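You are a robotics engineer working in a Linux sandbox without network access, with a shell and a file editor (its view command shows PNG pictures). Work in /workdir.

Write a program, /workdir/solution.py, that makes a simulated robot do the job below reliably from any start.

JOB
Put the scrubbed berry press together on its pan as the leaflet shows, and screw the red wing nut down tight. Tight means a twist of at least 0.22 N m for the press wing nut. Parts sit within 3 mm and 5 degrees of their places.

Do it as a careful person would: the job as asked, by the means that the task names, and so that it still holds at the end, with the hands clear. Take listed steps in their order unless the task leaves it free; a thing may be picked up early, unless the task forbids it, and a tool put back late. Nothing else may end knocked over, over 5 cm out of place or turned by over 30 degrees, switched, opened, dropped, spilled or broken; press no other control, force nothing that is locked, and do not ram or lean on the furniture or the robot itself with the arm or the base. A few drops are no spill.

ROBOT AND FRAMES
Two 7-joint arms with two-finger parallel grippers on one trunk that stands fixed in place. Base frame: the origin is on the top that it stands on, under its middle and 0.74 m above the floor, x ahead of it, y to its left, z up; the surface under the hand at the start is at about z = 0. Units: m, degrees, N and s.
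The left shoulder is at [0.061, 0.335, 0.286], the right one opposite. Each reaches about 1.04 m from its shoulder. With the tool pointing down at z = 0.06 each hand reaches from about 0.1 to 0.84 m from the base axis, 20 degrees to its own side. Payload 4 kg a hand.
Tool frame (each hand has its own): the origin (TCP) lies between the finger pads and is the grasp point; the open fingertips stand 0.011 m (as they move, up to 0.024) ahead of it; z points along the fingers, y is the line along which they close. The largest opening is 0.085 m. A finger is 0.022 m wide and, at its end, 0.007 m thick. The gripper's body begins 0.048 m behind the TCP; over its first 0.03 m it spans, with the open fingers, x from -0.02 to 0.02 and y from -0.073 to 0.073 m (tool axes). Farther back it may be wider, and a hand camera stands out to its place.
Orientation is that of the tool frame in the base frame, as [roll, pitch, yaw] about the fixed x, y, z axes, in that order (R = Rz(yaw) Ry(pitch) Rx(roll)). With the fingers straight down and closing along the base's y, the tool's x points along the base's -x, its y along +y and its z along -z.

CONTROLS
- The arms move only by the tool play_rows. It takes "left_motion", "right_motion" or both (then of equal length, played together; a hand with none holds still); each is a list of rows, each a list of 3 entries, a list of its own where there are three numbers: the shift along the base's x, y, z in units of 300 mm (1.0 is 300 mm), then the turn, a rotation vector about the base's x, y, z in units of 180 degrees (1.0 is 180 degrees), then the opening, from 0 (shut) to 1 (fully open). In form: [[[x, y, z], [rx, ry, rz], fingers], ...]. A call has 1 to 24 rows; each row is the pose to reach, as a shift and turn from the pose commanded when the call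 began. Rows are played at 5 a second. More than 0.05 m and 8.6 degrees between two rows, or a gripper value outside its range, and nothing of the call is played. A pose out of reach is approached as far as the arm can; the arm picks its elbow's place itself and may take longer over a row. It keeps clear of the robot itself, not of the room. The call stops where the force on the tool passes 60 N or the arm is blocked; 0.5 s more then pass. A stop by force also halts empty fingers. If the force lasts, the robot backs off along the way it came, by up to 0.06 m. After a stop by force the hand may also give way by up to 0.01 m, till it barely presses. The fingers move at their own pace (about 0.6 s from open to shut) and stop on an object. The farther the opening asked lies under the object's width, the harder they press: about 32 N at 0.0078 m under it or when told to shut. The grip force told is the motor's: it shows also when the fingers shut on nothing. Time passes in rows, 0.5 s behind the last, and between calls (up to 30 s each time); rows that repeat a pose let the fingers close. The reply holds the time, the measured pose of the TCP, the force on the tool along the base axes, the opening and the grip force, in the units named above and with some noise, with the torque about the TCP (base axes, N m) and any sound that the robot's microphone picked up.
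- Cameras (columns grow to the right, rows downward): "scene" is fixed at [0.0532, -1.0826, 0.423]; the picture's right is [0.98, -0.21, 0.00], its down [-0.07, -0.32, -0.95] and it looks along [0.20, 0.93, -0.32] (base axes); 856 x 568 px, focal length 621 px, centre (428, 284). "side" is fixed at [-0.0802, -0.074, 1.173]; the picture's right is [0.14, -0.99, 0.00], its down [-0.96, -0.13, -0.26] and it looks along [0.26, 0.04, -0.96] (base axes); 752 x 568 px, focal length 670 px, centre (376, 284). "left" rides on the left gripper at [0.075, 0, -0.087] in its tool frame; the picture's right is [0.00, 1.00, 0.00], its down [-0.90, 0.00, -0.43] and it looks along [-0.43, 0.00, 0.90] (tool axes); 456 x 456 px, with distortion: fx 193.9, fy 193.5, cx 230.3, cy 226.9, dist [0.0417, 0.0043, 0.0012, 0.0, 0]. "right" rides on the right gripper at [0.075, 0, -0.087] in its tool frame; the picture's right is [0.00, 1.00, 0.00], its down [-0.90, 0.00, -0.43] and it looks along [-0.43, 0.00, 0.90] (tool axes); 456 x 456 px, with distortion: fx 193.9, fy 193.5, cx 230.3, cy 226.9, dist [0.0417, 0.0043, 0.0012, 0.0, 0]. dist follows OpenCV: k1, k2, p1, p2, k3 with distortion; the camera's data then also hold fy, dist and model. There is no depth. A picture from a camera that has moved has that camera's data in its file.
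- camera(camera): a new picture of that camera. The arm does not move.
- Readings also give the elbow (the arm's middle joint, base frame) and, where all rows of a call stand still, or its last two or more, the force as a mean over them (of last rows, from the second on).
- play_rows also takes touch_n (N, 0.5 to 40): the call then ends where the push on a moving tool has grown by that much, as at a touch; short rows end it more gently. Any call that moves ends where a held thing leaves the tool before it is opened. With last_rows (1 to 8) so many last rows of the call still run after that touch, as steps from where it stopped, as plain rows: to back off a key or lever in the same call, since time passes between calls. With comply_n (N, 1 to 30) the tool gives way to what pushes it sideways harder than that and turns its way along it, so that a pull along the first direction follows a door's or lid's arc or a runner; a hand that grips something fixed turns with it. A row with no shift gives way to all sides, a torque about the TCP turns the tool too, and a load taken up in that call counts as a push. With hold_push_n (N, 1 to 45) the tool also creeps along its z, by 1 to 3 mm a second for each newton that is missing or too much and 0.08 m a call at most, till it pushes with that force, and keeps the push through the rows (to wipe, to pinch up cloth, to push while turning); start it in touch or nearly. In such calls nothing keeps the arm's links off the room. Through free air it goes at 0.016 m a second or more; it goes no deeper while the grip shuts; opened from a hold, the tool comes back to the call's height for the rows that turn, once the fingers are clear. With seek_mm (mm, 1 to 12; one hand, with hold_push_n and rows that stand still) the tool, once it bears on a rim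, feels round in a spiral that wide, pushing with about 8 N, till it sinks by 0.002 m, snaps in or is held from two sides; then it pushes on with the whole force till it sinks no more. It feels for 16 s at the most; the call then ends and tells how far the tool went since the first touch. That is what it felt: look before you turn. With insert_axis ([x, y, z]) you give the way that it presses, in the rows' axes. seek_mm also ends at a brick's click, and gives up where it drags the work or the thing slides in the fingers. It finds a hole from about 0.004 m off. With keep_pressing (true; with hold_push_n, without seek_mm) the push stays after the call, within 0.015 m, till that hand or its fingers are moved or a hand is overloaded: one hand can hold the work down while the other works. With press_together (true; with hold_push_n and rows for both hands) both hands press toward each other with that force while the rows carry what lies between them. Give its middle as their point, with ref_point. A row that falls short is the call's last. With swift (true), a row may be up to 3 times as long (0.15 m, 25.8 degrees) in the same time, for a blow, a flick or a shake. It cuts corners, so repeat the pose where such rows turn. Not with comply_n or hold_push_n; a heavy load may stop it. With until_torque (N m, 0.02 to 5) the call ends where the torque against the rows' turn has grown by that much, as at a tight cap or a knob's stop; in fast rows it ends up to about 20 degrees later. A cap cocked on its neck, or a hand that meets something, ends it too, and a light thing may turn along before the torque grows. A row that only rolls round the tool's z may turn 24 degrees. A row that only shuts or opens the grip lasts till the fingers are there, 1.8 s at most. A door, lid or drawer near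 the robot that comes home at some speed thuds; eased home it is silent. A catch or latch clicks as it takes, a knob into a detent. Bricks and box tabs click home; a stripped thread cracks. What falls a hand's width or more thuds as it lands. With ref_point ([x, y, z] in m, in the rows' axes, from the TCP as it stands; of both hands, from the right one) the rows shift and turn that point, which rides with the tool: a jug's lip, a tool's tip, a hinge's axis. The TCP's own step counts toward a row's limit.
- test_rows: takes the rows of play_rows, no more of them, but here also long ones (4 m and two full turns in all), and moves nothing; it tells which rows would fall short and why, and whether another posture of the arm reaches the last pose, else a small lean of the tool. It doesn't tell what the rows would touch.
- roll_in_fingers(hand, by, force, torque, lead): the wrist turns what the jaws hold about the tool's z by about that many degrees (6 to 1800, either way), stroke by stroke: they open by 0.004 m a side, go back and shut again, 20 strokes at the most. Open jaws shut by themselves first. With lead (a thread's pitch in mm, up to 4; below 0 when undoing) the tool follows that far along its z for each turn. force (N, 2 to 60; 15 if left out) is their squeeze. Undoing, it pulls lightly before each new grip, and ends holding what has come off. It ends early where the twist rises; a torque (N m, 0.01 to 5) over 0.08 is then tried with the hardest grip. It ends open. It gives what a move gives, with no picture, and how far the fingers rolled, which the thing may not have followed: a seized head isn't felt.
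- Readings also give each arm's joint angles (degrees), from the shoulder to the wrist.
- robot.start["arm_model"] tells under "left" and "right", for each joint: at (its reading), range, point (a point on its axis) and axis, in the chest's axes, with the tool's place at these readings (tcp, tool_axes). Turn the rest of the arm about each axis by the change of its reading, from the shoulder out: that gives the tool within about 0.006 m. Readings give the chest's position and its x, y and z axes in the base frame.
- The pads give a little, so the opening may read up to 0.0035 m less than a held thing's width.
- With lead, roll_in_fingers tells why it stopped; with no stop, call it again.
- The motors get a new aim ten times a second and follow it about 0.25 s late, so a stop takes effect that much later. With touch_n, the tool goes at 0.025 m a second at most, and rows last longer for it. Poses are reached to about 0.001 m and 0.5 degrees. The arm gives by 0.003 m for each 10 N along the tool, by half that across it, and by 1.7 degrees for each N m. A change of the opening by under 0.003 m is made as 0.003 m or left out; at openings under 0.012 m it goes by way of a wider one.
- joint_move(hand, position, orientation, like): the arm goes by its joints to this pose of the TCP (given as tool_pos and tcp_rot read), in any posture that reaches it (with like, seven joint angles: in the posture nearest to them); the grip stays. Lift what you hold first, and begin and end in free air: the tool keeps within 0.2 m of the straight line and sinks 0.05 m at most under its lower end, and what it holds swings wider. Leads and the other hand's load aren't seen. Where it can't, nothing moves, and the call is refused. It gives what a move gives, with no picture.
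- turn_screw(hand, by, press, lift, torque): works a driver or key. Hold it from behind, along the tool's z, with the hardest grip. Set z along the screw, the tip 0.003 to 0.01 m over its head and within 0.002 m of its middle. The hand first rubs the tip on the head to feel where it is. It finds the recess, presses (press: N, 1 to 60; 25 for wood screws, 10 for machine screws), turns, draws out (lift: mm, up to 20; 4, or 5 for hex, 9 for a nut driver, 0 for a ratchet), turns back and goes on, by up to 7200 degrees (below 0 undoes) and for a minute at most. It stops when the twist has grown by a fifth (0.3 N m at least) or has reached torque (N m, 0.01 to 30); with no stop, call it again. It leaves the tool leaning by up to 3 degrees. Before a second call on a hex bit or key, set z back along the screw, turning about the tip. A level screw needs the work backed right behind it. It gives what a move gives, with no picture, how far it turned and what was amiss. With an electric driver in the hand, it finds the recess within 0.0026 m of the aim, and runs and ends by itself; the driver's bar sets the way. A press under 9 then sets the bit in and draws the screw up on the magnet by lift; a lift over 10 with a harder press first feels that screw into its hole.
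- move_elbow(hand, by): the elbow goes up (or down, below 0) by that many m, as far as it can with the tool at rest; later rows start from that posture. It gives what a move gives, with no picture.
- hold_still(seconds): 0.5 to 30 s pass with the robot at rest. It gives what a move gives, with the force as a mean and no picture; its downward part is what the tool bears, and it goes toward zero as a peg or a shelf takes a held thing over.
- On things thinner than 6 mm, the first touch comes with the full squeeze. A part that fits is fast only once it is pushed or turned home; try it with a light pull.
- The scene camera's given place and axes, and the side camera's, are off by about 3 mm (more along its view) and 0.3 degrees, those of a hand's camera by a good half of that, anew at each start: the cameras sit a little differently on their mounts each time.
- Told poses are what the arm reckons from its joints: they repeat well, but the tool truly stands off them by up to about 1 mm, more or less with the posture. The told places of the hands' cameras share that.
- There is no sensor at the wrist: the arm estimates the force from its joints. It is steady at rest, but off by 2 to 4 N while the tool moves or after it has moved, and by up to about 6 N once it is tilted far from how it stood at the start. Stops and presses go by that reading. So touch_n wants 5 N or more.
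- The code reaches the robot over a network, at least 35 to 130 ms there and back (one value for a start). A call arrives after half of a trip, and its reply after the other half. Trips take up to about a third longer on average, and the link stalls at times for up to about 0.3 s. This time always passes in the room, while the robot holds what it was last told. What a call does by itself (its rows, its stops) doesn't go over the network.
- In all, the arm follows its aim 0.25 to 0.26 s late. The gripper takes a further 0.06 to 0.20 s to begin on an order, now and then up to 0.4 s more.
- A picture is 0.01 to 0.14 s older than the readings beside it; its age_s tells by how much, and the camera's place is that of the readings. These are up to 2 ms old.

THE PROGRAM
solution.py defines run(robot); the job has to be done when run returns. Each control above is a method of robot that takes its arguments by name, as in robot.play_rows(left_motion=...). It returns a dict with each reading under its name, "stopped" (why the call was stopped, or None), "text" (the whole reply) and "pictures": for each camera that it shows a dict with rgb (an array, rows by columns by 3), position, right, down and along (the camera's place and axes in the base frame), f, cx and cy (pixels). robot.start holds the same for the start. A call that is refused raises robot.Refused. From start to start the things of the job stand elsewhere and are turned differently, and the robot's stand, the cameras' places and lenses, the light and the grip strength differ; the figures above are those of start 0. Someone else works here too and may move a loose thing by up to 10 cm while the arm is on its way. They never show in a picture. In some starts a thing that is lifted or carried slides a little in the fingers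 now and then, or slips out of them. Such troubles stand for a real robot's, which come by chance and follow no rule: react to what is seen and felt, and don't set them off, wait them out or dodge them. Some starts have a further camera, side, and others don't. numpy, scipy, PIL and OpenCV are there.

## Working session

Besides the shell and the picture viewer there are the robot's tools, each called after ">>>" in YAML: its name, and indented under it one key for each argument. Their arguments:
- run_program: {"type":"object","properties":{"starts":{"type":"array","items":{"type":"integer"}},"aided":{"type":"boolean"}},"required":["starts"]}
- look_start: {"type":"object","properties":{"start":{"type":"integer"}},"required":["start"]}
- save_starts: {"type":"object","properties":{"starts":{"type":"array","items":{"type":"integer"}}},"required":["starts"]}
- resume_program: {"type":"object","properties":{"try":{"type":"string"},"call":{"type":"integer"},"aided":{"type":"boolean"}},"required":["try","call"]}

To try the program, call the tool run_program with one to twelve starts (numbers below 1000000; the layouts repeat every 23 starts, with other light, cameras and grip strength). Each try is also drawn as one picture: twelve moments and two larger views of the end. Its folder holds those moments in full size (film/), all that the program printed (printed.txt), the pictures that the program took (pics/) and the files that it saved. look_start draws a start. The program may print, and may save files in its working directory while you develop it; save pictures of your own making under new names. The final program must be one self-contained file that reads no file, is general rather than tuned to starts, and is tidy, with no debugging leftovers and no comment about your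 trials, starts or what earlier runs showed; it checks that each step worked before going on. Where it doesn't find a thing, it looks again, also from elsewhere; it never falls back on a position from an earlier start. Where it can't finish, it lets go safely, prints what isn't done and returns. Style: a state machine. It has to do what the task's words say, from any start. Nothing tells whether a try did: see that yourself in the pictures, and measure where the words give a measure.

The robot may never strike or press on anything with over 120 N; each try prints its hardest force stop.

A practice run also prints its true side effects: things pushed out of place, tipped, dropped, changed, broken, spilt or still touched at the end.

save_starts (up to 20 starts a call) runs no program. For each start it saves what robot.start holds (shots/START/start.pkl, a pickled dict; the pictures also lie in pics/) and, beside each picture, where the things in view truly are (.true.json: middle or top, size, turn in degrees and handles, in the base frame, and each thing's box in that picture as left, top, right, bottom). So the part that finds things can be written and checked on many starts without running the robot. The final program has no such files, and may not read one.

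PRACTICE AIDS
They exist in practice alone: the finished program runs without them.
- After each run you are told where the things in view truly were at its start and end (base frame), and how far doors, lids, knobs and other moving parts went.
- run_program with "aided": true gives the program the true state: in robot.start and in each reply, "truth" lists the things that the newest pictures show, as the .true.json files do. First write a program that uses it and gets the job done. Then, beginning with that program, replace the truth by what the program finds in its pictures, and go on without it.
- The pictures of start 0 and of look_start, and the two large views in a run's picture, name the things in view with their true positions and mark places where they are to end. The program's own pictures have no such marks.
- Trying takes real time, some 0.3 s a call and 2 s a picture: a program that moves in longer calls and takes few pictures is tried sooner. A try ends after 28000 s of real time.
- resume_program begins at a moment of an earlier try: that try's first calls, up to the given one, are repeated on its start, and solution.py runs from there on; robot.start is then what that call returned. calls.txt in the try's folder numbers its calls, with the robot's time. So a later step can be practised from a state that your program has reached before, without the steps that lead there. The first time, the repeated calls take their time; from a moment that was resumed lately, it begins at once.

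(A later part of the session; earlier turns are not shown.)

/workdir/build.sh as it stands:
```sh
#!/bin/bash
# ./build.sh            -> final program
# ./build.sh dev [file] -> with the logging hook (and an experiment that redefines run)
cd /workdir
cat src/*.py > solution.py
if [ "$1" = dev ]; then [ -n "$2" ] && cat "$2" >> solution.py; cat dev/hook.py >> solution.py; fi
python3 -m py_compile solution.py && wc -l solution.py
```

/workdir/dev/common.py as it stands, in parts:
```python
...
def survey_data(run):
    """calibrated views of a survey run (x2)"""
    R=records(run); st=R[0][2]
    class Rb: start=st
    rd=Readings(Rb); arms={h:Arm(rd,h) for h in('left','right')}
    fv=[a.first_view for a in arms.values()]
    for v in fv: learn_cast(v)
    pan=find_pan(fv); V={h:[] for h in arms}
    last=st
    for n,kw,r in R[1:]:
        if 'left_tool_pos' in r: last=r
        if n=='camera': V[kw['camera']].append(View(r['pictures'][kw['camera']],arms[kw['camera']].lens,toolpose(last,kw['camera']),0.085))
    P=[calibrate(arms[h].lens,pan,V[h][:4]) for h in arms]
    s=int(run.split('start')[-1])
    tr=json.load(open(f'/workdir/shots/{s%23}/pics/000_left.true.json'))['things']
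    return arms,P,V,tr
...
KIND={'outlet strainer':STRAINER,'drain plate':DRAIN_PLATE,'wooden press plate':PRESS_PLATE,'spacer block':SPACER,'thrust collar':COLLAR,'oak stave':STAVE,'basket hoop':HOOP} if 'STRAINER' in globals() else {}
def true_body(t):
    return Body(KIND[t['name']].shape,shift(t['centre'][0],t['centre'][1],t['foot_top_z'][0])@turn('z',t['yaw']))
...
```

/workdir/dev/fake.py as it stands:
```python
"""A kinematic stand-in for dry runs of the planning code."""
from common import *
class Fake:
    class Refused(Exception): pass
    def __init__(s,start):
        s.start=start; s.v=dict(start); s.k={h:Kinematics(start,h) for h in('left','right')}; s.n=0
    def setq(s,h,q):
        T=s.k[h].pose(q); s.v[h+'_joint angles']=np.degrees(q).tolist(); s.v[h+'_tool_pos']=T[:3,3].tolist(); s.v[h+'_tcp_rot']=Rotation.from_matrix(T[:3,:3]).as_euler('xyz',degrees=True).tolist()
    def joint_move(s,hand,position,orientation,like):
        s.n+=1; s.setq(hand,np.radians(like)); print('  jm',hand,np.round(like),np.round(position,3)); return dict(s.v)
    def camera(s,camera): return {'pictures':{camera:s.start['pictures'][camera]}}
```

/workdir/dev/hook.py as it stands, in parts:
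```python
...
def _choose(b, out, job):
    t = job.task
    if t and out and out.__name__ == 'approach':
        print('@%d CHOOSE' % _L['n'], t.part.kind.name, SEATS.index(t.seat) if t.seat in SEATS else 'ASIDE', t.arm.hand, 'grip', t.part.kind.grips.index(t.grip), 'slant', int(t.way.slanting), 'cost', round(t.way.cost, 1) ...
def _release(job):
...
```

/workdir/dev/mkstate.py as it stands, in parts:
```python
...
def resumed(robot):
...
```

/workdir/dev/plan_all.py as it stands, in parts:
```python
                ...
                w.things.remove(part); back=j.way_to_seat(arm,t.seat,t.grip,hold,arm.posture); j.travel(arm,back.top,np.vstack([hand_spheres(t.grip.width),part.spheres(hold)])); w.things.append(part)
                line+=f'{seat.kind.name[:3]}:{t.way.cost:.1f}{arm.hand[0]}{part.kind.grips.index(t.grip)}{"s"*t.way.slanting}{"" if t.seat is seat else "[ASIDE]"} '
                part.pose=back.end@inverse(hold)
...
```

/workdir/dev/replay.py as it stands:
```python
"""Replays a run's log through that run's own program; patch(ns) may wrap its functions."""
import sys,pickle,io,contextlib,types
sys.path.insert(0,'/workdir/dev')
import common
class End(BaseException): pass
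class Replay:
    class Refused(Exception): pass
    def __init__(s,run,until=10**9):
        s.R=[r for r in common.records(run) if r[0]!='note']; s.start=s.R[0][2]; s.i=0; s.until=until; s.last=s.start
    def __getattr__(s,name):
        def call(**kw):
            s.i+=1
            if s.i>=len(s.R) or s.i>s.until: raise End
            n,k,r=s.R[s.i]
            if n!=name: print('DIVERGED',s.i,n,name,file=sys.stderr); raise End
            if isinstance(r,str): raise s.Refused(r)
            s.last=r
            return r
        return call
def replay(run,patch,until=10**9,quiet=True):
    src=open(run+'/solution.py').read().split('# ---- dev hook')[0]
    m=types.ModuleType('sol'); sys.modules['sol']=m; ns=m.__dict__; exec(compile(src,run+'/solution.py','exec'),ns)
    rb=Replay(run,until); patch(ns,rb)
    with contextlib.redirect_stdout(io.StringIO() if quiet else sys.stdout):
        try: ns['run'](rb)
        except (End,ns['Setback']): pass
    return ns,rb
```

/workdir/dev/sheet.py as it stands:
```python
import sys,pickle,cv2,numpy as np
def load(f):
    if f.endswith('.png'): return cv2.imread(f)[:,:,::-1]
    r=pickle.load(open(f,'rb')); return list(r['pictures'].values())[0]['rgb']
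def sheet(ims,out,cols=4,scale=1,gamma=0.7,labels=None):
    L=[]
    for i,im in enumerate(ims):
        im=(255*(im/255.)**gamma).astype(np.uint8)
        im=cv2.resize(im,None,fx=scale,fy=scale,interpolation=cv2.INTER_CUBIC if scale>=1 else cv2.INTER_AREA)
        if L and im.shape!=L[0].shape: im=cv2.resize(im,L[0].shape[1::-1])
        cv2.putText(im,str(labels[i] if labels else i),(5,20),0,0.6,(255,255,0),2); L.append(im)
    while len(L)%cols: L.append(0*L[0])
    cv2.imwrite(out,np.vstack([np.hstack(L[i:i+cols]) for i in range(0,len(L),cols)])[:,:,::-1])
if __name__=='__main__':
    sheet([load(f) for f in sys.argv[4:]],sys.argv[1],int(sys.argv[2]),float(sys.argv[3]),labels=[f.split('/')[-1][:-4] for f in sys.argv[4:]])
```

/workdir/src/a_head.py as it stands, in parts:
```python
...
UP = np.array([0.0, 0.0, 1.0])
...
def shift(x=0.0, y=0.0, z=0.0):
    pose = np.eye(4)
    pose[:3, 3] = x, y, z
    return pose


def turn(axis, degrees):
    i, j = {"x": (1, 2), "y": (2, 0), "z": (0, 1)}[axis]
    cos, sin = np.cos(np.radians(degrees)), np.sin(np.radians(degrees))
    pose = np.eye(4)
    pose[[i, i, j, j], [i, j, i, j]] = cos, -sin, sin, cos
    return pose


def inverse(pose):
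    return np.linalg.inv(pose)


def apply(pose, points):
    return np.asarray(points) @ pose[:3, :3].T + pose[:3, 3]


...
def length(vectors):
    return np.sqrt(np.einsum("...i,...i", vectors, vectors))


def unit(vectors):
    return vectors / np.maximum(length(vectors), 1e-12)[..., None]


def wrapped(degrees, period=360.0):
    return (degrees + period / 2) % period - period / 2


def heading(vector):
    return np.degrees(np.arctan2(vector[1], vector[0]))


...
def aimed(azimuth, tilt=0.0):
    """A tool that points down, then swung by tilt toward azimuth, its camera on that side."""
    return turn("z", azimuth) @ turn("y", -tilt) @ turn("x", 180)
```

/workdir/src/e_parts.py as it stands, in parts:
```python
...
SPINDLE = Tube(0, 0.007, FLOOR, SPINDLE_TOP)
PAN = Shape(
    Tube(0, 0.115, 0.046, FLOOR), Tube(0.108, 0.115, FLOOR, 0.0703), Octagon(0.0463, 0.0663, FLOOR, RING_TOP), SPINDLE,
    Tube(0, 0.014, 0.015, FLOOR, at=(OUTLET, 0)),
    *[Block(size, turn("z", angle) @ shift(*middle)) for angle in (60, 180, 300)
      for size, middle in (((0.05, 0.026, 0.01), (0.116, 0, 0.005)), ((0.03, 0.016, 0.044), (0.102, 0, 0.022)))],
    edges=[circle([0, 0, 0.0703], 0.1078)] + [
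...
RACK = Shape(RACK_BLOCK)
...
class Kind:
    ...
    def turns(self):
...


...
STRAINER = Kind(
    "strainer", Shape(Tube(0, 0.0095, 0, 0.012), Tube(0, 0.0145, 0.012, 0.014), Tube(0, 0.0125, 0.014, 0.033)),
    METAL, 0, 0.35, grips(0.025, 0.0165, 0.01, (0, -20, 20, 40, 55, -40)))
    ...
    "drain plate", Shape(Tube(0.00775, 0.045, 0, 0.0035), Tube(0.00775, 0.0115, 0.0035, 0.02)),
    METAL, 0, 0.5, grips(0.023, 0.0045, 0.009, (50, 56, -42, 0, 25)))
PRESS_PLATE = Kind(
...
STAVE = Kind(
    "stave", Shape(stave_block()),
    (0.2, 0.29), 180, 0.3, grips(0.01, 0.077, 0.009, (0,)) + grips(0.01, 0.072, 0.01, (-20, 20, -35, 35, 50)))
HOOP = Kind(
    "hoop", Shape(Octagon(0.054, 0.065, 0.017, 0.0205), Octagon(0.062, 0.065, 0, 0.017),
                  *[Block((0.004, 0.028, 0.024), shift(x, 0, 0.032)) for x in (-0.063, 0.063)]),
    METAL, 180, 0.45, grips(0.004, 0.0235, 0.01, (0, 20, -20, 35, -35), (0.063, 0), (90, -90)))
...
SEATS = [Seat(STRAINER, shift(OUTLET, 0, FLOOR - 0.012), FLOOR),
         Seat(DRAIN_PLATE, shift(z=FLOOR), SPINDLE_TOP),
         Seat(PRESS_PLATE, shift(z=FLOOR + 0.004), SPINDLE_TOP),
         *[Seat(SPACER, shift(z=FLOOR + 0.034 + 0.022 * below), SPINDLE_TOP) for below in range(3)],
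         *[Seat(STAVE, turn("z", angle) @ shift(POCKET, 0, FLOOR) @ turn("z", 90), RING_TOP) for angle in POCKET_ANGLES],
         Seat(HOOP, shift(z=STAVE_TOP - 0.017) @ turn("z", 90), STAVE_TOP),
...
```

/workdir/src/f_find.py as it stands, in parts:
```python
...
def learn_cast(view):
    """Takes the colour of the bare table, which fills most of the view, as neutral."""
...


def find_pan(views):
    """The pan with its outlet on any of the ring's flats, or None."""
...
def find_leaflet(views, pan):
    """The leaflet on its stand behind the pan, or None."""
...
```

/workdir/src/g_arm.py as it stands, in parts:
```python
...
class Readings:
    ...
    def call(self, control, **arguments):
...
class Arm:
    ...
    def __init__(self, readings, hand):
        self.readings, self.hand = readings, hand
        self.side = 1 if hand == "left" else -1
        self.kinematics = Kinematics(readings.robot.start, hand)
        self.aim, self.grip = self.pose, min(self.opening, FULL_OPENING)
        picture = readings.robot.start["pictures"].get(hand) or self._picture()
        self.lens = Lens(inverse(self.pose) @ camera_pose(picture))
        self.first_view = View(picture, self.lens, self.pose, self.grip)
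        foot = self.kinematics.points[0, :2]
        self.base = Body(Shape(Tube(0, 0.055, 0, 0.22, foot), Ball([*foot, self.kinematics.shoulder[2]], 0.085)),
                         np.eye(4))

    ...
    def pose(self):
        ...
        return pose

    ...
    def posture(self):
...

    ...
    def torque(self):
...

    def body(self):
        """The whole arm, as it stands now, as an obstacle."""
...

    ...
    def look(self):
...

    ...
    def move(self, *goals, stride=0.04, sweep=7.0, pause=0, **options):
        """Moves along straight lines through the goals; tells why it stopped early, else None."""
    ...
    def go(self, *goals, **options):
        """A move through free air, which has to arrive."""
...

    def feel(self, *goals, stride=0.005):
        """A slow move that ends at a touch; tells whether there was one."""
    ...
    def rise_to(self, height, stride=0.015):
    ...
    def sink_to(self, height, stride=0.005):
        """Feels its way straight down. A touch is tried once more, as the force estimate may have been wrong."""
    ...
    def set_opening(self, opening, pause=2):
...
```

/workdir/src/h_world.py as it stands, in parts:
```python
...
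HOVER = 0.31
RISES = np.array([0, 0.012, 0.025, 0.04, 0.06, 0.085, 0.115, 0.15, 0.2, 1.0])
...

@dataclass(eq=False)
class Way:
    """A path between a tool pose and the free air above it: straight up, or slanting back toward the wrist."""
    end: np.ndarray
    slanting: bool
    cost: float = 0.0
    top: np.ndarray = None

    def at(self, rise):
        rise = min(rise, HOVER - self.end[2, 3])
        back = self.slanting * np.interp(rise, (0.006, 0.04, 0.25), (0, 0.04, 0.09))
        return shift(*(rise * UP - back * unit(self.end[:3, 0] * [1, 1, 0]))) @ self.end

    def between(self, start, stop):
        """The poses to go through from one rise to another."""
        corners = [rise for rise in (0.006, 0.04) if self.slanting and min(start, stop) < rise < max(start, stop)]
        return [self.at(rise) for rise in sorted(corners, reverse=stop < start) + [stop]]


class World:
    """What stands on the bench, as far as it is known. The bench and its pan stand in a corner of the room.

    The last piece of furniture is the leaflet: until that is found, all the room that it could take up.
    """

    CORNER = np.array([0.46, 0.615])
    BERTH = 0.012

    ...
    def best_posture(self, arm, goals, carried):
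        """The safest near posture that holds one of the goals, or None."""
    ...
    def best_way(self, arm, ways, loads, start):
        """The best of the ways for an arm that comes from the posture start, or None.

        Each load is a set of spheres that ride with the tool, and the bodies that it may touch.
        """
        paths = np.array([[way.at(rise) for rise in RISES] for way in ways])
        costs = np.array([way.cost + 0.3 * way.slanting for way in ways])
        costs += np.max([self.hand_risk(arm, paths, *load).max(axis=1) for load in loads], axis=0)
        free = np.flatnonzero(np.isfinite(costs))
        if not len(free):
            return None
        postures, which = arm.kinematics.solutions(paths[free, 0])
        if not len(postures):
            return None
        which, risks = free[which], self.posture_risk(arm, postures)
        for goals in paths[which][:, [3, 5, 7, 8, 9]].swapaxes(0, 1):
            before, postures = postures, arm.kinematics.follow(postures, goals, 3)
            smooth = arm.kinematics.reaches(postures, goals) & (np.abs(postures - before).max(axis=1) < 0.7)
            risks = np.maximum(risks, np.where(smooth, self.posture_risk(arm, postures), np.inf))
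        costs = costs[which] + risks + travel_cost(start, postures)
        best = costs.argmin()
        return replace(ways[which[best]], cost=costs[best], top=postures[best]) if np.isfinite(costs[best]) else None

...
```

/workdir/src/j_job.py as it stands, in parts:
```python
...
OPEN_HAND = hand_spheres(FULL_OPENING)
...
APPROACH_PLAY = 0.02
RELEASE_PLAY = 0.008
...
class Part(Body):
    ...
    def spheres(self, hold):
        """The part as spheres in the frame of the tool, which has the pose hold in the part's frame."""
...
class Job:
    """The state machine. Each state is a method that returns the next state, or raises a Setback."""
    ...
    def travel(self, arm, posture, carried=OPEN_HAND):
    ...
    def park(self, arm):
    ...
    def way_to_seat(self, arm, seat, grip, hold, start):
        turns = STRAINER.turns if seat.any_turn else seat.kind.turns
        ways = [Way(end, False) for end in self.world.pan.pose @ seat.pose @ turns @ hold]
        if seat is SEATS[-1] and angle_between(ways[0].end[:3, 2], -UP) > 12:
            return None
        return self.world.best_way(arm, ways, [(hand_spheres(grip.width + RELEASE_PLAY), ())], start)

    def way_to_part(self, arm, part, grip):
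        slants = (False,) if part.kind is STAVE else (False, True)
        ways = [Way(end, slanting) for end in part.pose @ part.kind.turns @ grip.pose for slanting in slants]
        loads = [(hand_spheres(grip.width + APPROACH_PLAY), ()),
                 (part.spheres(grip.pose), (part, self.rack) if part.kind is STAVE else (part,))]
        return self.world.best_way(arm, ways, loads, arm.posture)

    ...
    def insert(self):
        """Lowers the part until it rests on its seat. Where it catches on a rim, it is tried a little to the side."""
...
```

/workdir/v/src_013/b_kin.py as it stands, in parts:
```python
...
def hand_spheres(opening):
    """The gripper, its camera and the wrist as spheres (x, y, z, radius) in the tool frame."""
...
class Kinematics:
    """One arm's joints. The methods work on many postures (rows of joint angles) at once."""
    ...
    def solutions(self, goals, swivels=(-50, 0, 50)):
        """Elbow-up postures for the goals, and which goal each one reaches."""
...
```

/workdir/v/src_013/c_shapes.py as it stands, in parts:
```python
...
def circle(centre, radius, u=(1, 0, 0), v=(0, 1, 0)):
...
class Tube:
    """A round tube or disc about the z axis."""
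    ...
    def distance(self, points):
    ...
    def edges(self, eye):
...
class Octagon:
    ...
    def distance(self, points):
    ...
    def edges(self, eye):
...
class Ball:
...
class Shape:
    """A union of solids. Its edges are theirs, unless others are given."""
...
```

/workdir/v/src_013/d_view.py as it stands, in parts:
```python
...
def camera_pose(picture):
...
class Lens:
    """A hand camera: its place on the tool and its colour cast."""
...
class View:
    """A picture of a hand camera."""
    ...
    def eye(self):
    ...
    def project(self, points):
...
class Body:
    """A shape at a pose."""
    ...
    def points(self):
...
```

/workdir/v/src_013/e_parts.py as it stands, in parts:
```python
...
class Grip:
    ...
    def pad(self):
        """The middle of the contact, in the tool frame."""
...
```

```bash
cd /workdir; cat > dev/t7.py <<'E'
from fake import *
import io,contextlib
def setup(s):
    st=pickle.load(open(f'/workdir/shots/{s}/start.pkl','rb')); f=Fake(st)
    j=Job(f); views=[a.first_view for a in j.arms]
    for v in views: learn_cast(v)
    j.world=w=World(j.arms,find_pan(views)); lf=find_leaflet(views,w.pan); w.furniture[-1:]=[lf] if lf else []
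    tr=json.load(open(f'/workdir/shots/{s}/pics/000_left.true.json'))['things']
    j.parts=[Part(KIND[t['name']].shape,true_body(t).pose,KIND[t['name']]) for t in tr]
    S=[p for p in j.parts if p.kind is STAVE]; p=S[0].pose.copy(); p[:3,3]=np.mean([b.pose[:3,3] for b in S],0)*[1,1,0]; j.rack=Body(RACK,p)
    w.things+=j.parts+[j.rack]
    with contextlib.redirect_stdout(io.StringIO()): j.park(j.arms[1]); j.park(j.arms[0])
    return j,w
if __name__=='__main__':
  for s in map(int,sys.argv[1:]):
    j,w=setup(s); print('==',s,'pan',w.pan.pose[:2,3],'leaf',w.furniture[-1].pose[:2,3])
    allthings=list(w.things)
    for part in j.parts:
        if part.kind not in(STAVE,STRAINER): continue
        w.things=[t for t in allthings if t is part or not(part.kind is STAVE and getattr(t,'kind',0) is STAVE)]
        ok=[(a.hand[0],g) for a in j.arms for g,grip in enumerate(part.kind.grips) if j.way_to_part(a,part,grip)]
        if ok: continue
        print(part.kind.name,part.pose[:2,3],round(heading(part.pose[:2,0])))
        names=dict(zip(map(id,w.furniture+[w.pan]),['trunk','lbase','rbase','leaf','pan']))
        for a in j.arms[1:]:
            for g,grip in enumerate(part.kind.grips):
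                best=None
                for end in part.pose@part.kind.turns@grip.pose:
                    sp=hand_spheres(grip.width+APPROACH_PLAY); way=Way(end,False); C=np.array([apply(way.at(r),sp[:,:3]) for r in RISES])
                    hg=min((round((b.distance(C)-sp[:,3]).min()*1e3),names.get(id(b),'thing')) for b in w.furniture+[w.pan]+w.things)
                    q,_=a.kinematics.solutions(end[None]); lg=None
                    if len(q):
                        L=a.kinematics.spheres(q,sp)[1]; lg=max(min((round((b.distance(l[:,:3])-l[:,3]).min()*1e3),names.get(id(b),'thing')) for b in w.furniture+[w.pan] if b is not a.base) for l in L)
                    if part.kind is STAVE or (lg and (best is None or hg>best[0])): best=(hg,lg,round(heading(end[:2,0])))
                    if part.kind is STAVE: print('   ',a.hand,g,best)
                if part.kind is not STAVE: print('   ',a.hand,g,best)
E
python3 dev/t7.py 2 6 7 8 12 14
```

```text
== 2 pan [0.3153 0.1757] leaf [0.5206 0.2954]
strainer [0.128 0.281] 106
    right 0 ((-56, 'lbase'), (-44, 'lbase'), -89)
    right 1 ((-21, 'lbase'), (50, 'lbase'), -44)
    right 2 ((-43, 'lbase'), (32, 'lbase'), -164)
    right 3 ((-12, 'lbase'), (36, 'pan'), 136)
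    right 4 ((-15, 'pan'), (12, 'pan'), 136)
    right 5 ((-11, 'lbase'), (36, 'pan'), -44)
== 6 pan [0.3136 0.0747] leaf [0.4676 0.1689]
stave [0.17  0.283] -84
    right 0 ((-25, 'lbase'), (28, 'lbase'), -84)
    right 0 ((-30, 'lbase'), (28, 'lbase'), 96)
    right 1 ((-2, 'lbase'), (77, 'lbase'), -84)
    right 1 ((-43, 'lbase'), None, 96)
    right 2 ((-43, 'lbase'), None, -84)
    right 2 ((-11, 'lbase'), (77, 'lbase'), 96)
    right 3 ((6, 'lbase'), (125, 'lbase'), -84)
    right 3 ((-47, 'lbase'), None, 96)
    right 4 ((-47, 'lbase'), None, -84)
    right 4 ((6, 'lbase'), (125, 'lbase'), 96)
    right 5 ((-47, 'lbase'), None, -84)
    right 5 ((9, 'thing'), (96, 'pan'), 96)
== 7 pan [ 0.3141 -0.0748] leaf [0.542  0.0249]
stave [0.303 0.058] -83
    right 0 ((9, 'thing'), (195, 'pan'), -83)
    right 0 ((9, 'thing'), (195, 'pan'), 97)
    right 1 ((-10, 'pan'), (142, 'pan'), -83)
    right 1 ((9, 'thing'), (152, 'lbase'), 97)
    right 2 ((9, 'thing'), (152, 'lbase'), -83)
    right 2 ((9, 'thing'), (142, 'pan'), 97)
    right 3 ((-21, 'pan'), (109, 'pan'), -83)
    right 3 ((9, 'thing'), (98, 'lbase'), 97)
    right 4 ((9, 'thing'), (98, 'lbase'), -83)
    right 4 ((4, 'pan'), (109, 'pan'), 97)
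    right 5 ((9, 'thing'), (65, 'lbase'), -83)
    right 5 ((-27, 'pan'), (90, 'pan'), 97)
== 8 pan [ 0.3176 -0.0267] leaf [0.5531 0.072 ]
stave [0.135 0.254] -89
    right 0 ((-29, 'lbase'), (19, 'lbase'), -89)
    right 0 ((-59, 'lbase'), (19, 'lbase'), 91)
    right 1 ((-4, 'lbase'), (80, 'lbase'), -89)
    right 1 ((-56, 'lbase'), (-13, 'lbase'), 91)
    right 2 ((-56, 'lbase'), (-14, 'lbase'), -89)
    right 2 ((-22, 'lbase'), (80, 'lbase'), 91)
    right 3 ((-1, 'lbase'), (125, 'trunk'), -89)
    right 3 ((-64, 'lbase'), None, 91)
    right 4 ((-64, 'lbase'), None, -89)
    right 4 ((-1, 'lbase'), (125, 'trunk'), 91)
    right 5 ((-76, 'lbase'), None, -89)
    right 5 ((-1, 'lbase'), (101, 'trunk'), 91)
== 12 pan [ 0.314 -0.026] leaf [0.4584 0.1586]
stave [0.356 0.101] -117
    right 0 ((9, 'thing'), (195, 'pan'), -117)
    right 0 ((9, 'thing'), (195, 'pan'), 63)
    right 1 ((-1, 'pan'), (142, 'pan'), -117)
    right 1 ((9, 'thing'), (176, 'leaf'), 63)
    right 2 ((9, 'thing'), (176, 'leaf'), -117)
    right 2 ((9, 'thing'), (142, 'pan'), 63)
    right 3 ((-10, 'pan'), (110, 'pan'), -117)
    right 3 ((9, 'thing'), (127, 'leaf'), 63)
    right 4 ((9, 'thing'), None, -117)
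    right 4 ((4, 'pan'), (111, 'pan'), 63)
    right 5 ((9, 'thing'), None, -117)
    right 5 ((-22, 'pan'), (92, 'pan'), 63)
== 14 pan [ 0.2659 -0.0274] leaf [0.4935 0.0347]
stave [0.106 0.237] -88
    right 0 ((-40, 'lbase'), (17, 'lbase'), -88)
    right 0 ((-71, 'lbase'), (17, 'lbase'), 92)
    right 1 ((-4, 'lbase'), (87, 'lbase'), -88)
    right 1 ((-82, 'lbase'), (-31, 'lbase'), 92)
    right 2 ((-82, 'lbase'), (-31, 'lbase'), -88)
    right 2 ((-35, 'lbase'), (87, 'lbase'), 92)
    right 3 ((1, 'lbase'), (96, 'trunk'), -88)
    right 3 ((-83, 'lbase'), None, 92)
    right 4 ((-83, 'lbase'), None, -88)
    right 4 ((-3, 'lbase'), (96, 'trunk'), 92)
    right 5 ((-91, 'lbase'), None, -88)
    right 5 ((1, 'lbase'), (78, 'trunk'), 92)
```

```bash
cd /workdir; cat > dev/t2.py <<'E'
from common import *
ims=[];lab=[]
for s,h in ((2,'left'),(1,'left'),(6,'left'),(19,'left'),(2,'right'),(1,'right'),(6,'right'),(8,'right')):
    st=pickle.load(open(f'shots/{s}/start.pkl','rb')); p=st['pictures']['scene']; K=Kinematics(st,h)
    v=View(p,Lens(inverse(shift(z=-5))@camera_pose(p)),shift(z=-5),0.0); foot=K.points[0,:2]
    b=Body(Shape(Tube(0,.046,0,.22,foot),Ball([*foot,K.shoulder[2]],.085)),np.eye(4))
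    im=cv2.resize(p['rgb'],None,fx=3,fy=3,interpolation=cv2.INTER_CUBIC)
    for e in b.shape.edges(v.eye):
        for u in v.project(e[:,:3]): cv2.circle(im,tuple(((u+.5)*3).astype(int).tolist()),1,(255,0,0),-1)
    c=(v.project(np.array([*foot,.19]))*3).astype(int); H=int(.23*p['f']/length(v.eye-[*foot,.19])*3); W=H*6//10
    im=np.pad(im,((H,H),(H,H),(0,0))); c+=H; ims.append(cv2.resize(im[c[1]-H:c[1]+H,c[0]-W:c[0]+W],(390,650))); lab.append(f"{s}{h[0]} q{np.round(st[h+'_joint angles'][:2])}")
    print(s,h,v.eye,K.points[:2])
sheet(ims,'v/o.png',4,1,1,lab)
E
python3 dev/t2.py
```

```text
2 left [-0.4837 -0.5041  0.4258] [[0.0601 0.33   0.1576]
 [0.0581 0.335  0.2859]]
1 left [-0.6465 -1.1252  0.6655] [[0.0601 0.3299 0.1575]
 [0.0624 0.3348 0.2858]]
6 left [ 0.6153 -0.7705  0.4725] [[0.06   0.3301 0.1576]
 [0.0627 0.3348 0.2859]]
19 left [ 0.639  -0.7464  0.4273] [[0.0601 0.3303 0.1576]
 [0.0588 0.3355 0.2859]]
2 right [-0.4837 -0.5041  0.4258] [[ 0.0599 -0.33    0.1576]
 [ 0.0639 -0.3336  0.2859]]
1 right [-0.6465 -1.1252  0.6655] [[ 0.0599 -0.3301  0.1575]
 [ 0.0645 -0.3273  0.2858]]
6 right [ 0.6153 -0.7705  0.4725] [[ 0.0598 -0.3299  0.1576]
 [ 0.0629 -0.3343  0.2859]]
8 right [ 0.1831 -1.3131  0.5344] [[ 0.0599 -0.3302  0.1575]
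 [ 0.0596 -0.3356  0.2858]]
```

View /workdir/v/o.png

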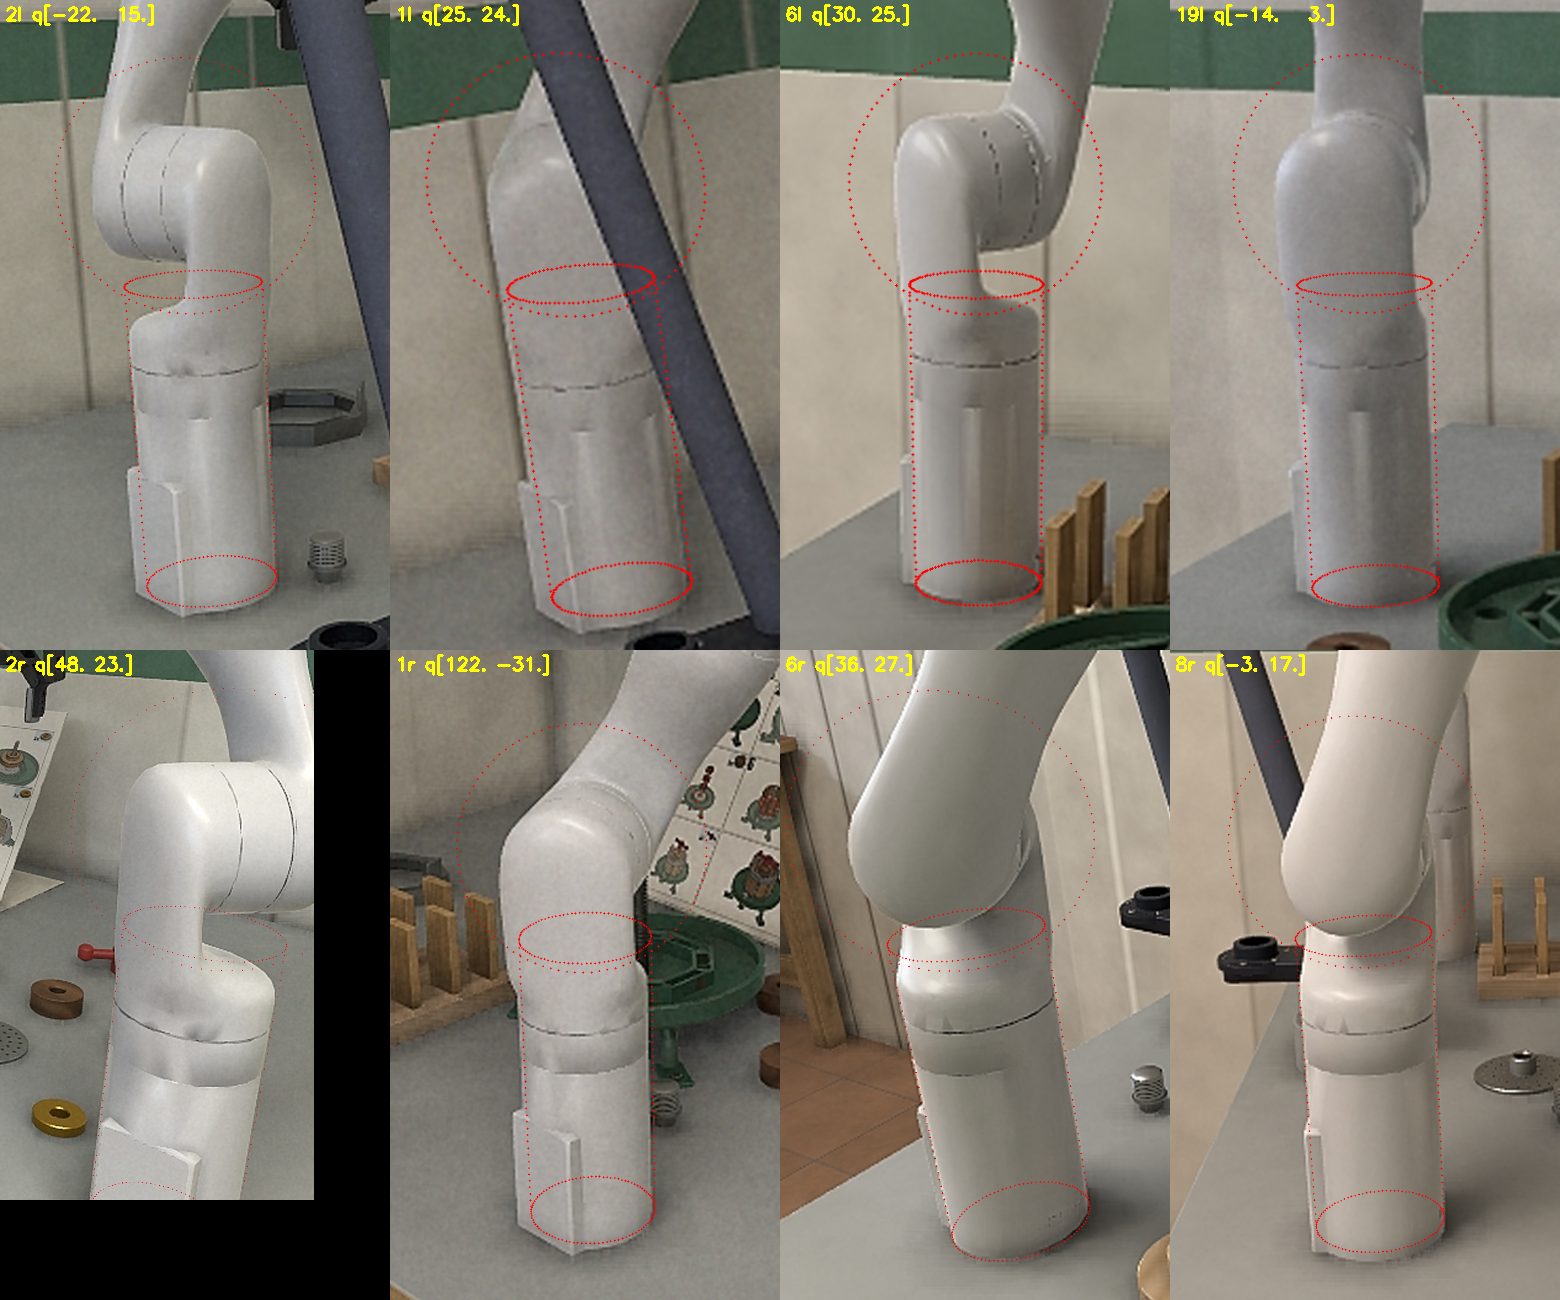

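```bash
cd /workdir; cat > dev/ed.py <<'E'
def sub(f,a,b):
    f='/workdir/src/'+f; s=open(f).read(); assert s.count(a)==1,(f,a,s.count(a)); open(f,'w').write(s.replace(a,b))
def between(f,a,b,new):
    f='/workdir/src/'+f; s=open(f).read(); i=s.index(a); j=s.index(b,i) if b else len(s); open(f,'w').write(s[:i]+new+s[j:])
E
python3 - <<'E'
import sys; sys.path.insert(0,'dev')
from ed import *
sub('g_arm.py','''Body(Shape(Tube(0, 0.055, 0, 0.22, foot), Ball([*foot, self.kinematics.shoulder[2]], 0.085)),
                         np.eye(4))''','''Body(Shape(Tube(0, 0.047, 0, 0.2, foot), Tube(0, 0.058, 0.2, 0.33, foot)), np.eye(4))''')
between('h_world.py','@dataclass(eq=False)\nclass Way','class World','''@dataclass(eq=False)
class Way:
    """A path between a tool pose and the free air above it: straight up, from the rise bend on toward the wrist."""
    end: np.ndarray
    bend: float = 1.0
    cost: float = 0.0
    top: np.ndarray = None

    def at(self, rise):
        rise = min(rise, HOVER - self.end[2, 3])
        back = unit(self.end[:3, 0] * [1, 1, 0]) * (1 if self.end[2, 0] < -0.1 else -1)
        return shift(*(rise * UP + np.interp(rise - self.bend, (0, 0.034, 0.25), (0, 0.04, 0.09)) * back)) @ self.end

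    def between(self, start, stop):
        """The poses to go through from one rise to another."""
        corners = [rise for rise in (self.bend, self.bend + 0.034) if min(start, stop) < rise < max(start, stop)]
        return [self.at(rise) for rise in sorted(corners, reverse=stop < start) + [stop]]


''')
sub('h_world.py','0.3 * way.slanting','0.3 * (way.bend < 1)')
sub('j_job.py','Way(end, False)','Way(end)')
between('j_job.py','        slants = (False,)','        return self.world.best_way(arm, ways, loads','''        bends = (1.0, 0.11 if part.kind is STAVE else 0.006)
        ways = [Way(end, bend) for end in part.pose @ part.kind.turns @ grip.pose for bend in bends]
        loads = [(hand_spheres(grip.width + APPROACH_PLAY), ()),
                 (part.spheres(grip.pose), (part, self.rack, self.world.pan) if part.kind is STAVE else (part,))]
''')
E
sed -i 's/int(t.way.slanting)/int(t.way.bend < 1)/' dev/hook.py; sed -i 's/{"s"\*t.way.slanting}/{"s"*(t.way.bend<1)}/' dev/plan_all.py; sed -i 's/Way(end,False)/Way(end,.11 if part.kind is STAVE else .006)/' dev/t7.py; (python3 dev/plan_all.py 2 6 7 & python3 dev/plan_all.py 8 12 14; wait)
```

```text
8 lf=True str:0.6l0 dra:2.4l4s pre:0.9l0 spa:0.7l0 spa:0.6l1 spa:1.2l0 sta:0.7l1 sta:0.9l1 sta:1.0l1 sta:0.7r0 sta:0.7r0 sta:0.6r2 sta:0.9r1 sta:0.7r2 hoo:1.0l0 col:0.6l1  55 20
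2 lf=True str:1.4r1s dra:1.1r0 pre:0.9r0 spa:0.5r0 spa:0.6r0 spa:0.6r0 sta:0.8r1 sta:0.6r1 sta:0.6r2 sta:0.7l1 sta:0.6l0 sta:0.6l0 sta:0.8l1 sta:0.7l3 hoo:0.9l0 col:0.7l1  54 21
12 lf=True str:0.7l0 dra:1.0l0 pre:0.9l0 spa:0.6l0 spa:0.7r0 spa:1.2r1s sta:0.6r0 sta:0.6r0 sta:0.6r0 sta:0.6r0 sta:0.6r0 sta:0.6r0 sta:0.7r0 sta:0.7r0 hoo:1.1l2 col:0.7r0  48 20
6 lf=True str:1.0l0 dra:1.0l2 pre:0.9l0 spa:0.7l0 spa:0.8l0 spa:1.5r0s sta:0.6r0 sta:0.5r0 sta:0.7r0 sta:0.9r0 sta:0.7r1 sta:0.7r1 sta:0.7r1 sta:0.9r1 hoo:1.1l0 col:0.6l1  57 19
14 lf=True str:0.8r0 dra:1.2r0 pre:0.8r0 spa:0.6r0 spa:0.6r0 spa:0.9l3 sta:0.7l1 sta:0.7r0 sta:0.6r0 sta:0.7r0 sta:0.7r0 sta:0.7r2 sta:0.8r1 sta:0.8r1 hoo:1.0l0 col:1.0l1s  58 19
7 lf=True str:0.7l0 dra:0.9l4 pre:1.1l0s spa:0.6l0 spa:0.8l0 spa:0.7r0 sta:0.6r0 sta:0.6r0 sta:0.7r0 sta:0.6r0 sta:0.6r0 sta:0.6r0 sta:0.6r0 sta:0.6l0 hoo:0.9l2 col:0.7l1  51 21
```

```bash
cd /workdir; python3 - <<'E'
import sys; sys.path.insert(0,'dev')
from common import *
for seat in (SEATS[1],SEATS[2],SEATS[3],SEATS[5],SEATS[6],SEATS[14],SEATS[15]):
    out=[]
    for g in seat.kind.grips:
        sp=hand_spheres(g.width+RELEASE_PLAY); w=Way(seat.pose@g.pose)
        C=np.array([apply(w.at(r),sp[:,:3]) for r in np.arange(0,.2,.003)])
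        out.append((round(np.degrees(np.arcsin(g.pose[2,0]))),round((SPINDLE.distance(C)-sp[:,3]).min()*1e3,1),round((PAN.distance(C)-sp[:,3]).min()*1e3,1)))
    print(seat.kind.name,[tuple(map(float,o)) for o in out])
E
```

```text
drain plate [(50.0, 8.0, 6.5), (56.0, 8.0, 6.4), (-42.0, 8.1, 6.6), (0.0, -21.1, -21.1), (25.0, 8.1, 6.3)]
press plate [(40.0, 20.1, 15.9), (50.0, 21.5, 15.7), (-38.0, 11.3, 11.3), (0.0, -15.0, -15.0), (20.0, 2.6, 2.6)]
spacer [(40.0, 23.6, 23.6), (25.0, 8.2, 8.2), (50.0, 23.5, 23.5), (0.0, -15.0, -15.0), (-35.0, 16.6, 16.6)]
spacer [(40.0, 23.6, 23.6), (25.0, 20.9, 20.9), (50.0, 23.5, 23.5), (0.0, 13.8, 13.8), (-35.0, 23.6, 23.6)]
stave [(0.0, 2.2, 2.2), (-20.0, 3.6, 3.6), (20.0, 3.6, 3.6), (-35.0, 11.9, 11.9), (35.0, 11.9, 11.9), (50.0, 17.5, 17.5)]
hoop [(0.0, 21.0, 21.0), (0.0, 21.0, 21.0), (20.0, 22.6, 22.6), (20.0, 22.6, 22.6), (-20.0, 22.6, 22.6), (-20.0, 22.6, 22.6), (35.0, 24.4, 24.4), (35.0, 24.4, 24.4), (-35.0, 24.4, 24.4), (-35.0, 24.4, 24.4)]
collar [(0.0, 18.5, 18.5), (35.0, 18.6, 18.6), (50.0, 18.5, 18.5), (-35.0, 18.6, 18.6)]
```

```bash
cd /workdir; sed -i 's/(50, 56, -42, 0, 25)/(50, 56, -42, 0, 14)/' src/e_parts.py; cat > dev/x3_body.py <<'E'
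def _oldpark(self, arm):
    y = arm.side * max(0.3, arm.side * self.world.pan.pose[1, 3] + 0.43)
    goals = np.array([shift(0.25, y, 0.42) @ aimed(azimuth) for azimuth in range(0, 360, 30)])
    self.travel(arm, self.world.best_posture(arm, goals, OPEN_HAND))
    self.world.resting[arm], self.active = arm.body(), None
def run(robot):
    Job.park = _oldpark
    j = resumed(robot)
    for p in j.parts:
        if p.kind is STAVE: p.seat = SEATS[6 + j.parts.index(p)]
        if p.kind is HOOP: p.seat = SEATS[14]
    st = j.choose
    while st != j.start_thread: st = st()
    t = j.task; arm = t.arm; way = t.way
    axis = way.end @ inverse(t.hold); end = way.end[2, 3]
    def log(*a): print('@X', *a, 'z', round((arm.height - end) * 1e3, 1), 'yaw', round(heading(arm.pose[:2, 0]), 1), 'F', arm.force, 'T', arm.torque, 'q7', round(np.degrees(arm.posture[6])), arm.readings.values.get('sound', ''))
    def pose(angle, z):
        P = axis @ turn('z', -angle) @ t.hold; P[2, 3] = z; return P
    def roll(a, b, sweep=7, **o):
        z = arm.height; arm.aim = arm.pose
        return arm.move(*[pose(x, z) for x in np.linspace(a, b, int(abs(b - a) / sweep) + 2)[1:]], sweep=sweep + 1, **o)
    for u in (0.1, 0.2, 0.3):
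        log('air', u, roll(0, 30, until_torque=u)); roll(30, 0); log('back')
    arm.sink_to(end, 0.0015); log('touch'); arm.look()
    a = 0
    for k in range(5):
        why = roll(a, a + 60, hold_push_n=4); a += 60; log(a, why)
    total = a
    for stroke in range(12):
        z = max(arm.height, end + 0.002)
        arm.set_opening(t.grip.width + 0.012); arm.rise_to(z + 0.03); roll(a, a - 180); a -= 180; arm.look()
        arm.aim = arm.pose; arm.feel(pose(a, z + 0.02), pose(a, z)); arm.set_opening(0); log('regrip')
        for k in range(2):
            why = roll(a, a + 90, hold_push_n=4, until_torque=0.4)
            if why: break
            a += 90; total += 90; log(total)
        if why: break
    a += wrapped(heading(pose(a, 0)[:2, 0]) - heading(arm.pose[:2, 0])); log('STOP', a, why)
    for k in range(12):
        arm.go(pose(a + 2 * k, arm.aim[2, 3]), pause=3); log('step', 2 * k)
        if abs(arm.torque[2]) > 1.0: break
    arm.readings.call('hold_still', seconds=2); log('held')
    arm.set_opening(t.grip.width + 0.012); arm.rise_to(0.26); arm.set_opening(0.085); arm.look(); arm.rise_to(0.31)
    j.park(arm)
    arm = j.arms[1]
    for az in (-70, -20):
        g = np.array([shift(x, y, z) @ aimed(az, -85) for x in (0.25, 0.35) for y in (-0.1, -0.2, 0) for z in (0.55, 0.65)])
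        q = j.world.best_posture(arm, g, OPEN_HAND)
        if q is not None: j.travel(arm, q); arm.look()
E
python3 dev/mkstate.py runs/013_start5 195 >/dev/null; cat dev/state.py dev/x3_body.py > dev/x3.py; ./build.sh dev dev/x3.py
```

```text
1745 solution.py
```

>>> resume_program:
  try: "013_start5"
  call: 195
  aided: true

```text
start 5: the program ran to its end; ended at 773 s after 221 calls; force stops 0; side effects: none; picture: runs/014_start5/film.png
truly, at the start (base frame, m): outlet strainer middle [0.477, 0.059, 0.018], turned 63.0 degrees; drain plate middle [0.06, -0.195, 0.01], turned 84.0 degrees; wooden press plate middle [0.369, -0.35, 0.015], turned 43.0 degrees; spacer block middle [0.333, -0.186, 0.011], turned -112.0 degrees; spacer block middle [0.189, 0.001, 0.011], turned -167.0 degrees; spacer block middle [0.229, -0.1, 0.011], turned -179.0 degrees; thrust collar middle [0.418, -0.112, 0.005], turned 163.0 degrees; oak stave middle [0.334, 0.313, 0.054], turned -92.0 degrees; oak stave middle [0.38, 0.312, 0.054], turned -92.0 degrees; oak stave middle [0.426, 0.31, 0.054], turned -92.0 degrees; oak stave middle [0.472, 0.309, 0.054], turned -92.0 degrees; oak stave middle [0.332, 0.247, 0.054], turned -92.0 degrees; oak stave middle [0.378, 0.246, 0.054], turned -92.0 degrees; oak stave middle [0.424, 0.244, 0.054], turned -92.0 degrees; oak stave middle [0.47, 0.243, 0.054], turned -92.0 degrees; basket hoop middle [0.207, 0.549, 0.022], turned 119.0 degrees
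truly, at the end (base frame, m): outlet strainer middle [0.226, 0.075, 0.061], turned -132.0 degrees; drain plate middle [0.314, 0.075, 0.065], turned 9.0 degrees; wooden press plate middle [0.315, 0.075, 0.074], turned 73.0 degrees; spacer block middle [0.314, 0.075, 0.1], turned -113.0 degrees; spacer block middle [0.314, 0.075, 0.144], turned -137.0 degrees; spacer block middle [0.314, 0.074, 0.122], turned 166.0 degrees; thrust collar middle [0.316, 0.076, 0.16], turned 132.0 degrees; oak stave middle [0.334, 0.313, 0.054], turned -92.0 degrees; oak stave middle [0.38, 0.312, 0.054], turned -92.0 degrees; oak stave middle [0.426, 0.31, 0.054], turned -92.0 degrees; oak stave middle [0.472, 0.309, 0.054], turned -92.0 degrees; oak stave middle [0.332, 0.247, 0.054], turned -92.0 degrees; oak stave middle [0.378, 0.246, 0.054], turned -92.0 degrees; oak stave middle [0.424, 0.244, 0.054], turned -92.0 degrees; oak stave middle [0.47, 0.243, 0.054], turned -92.0 degrees; basket hoop middle [0.207, 0.549, 0.022], turned 119.0 degrees
```

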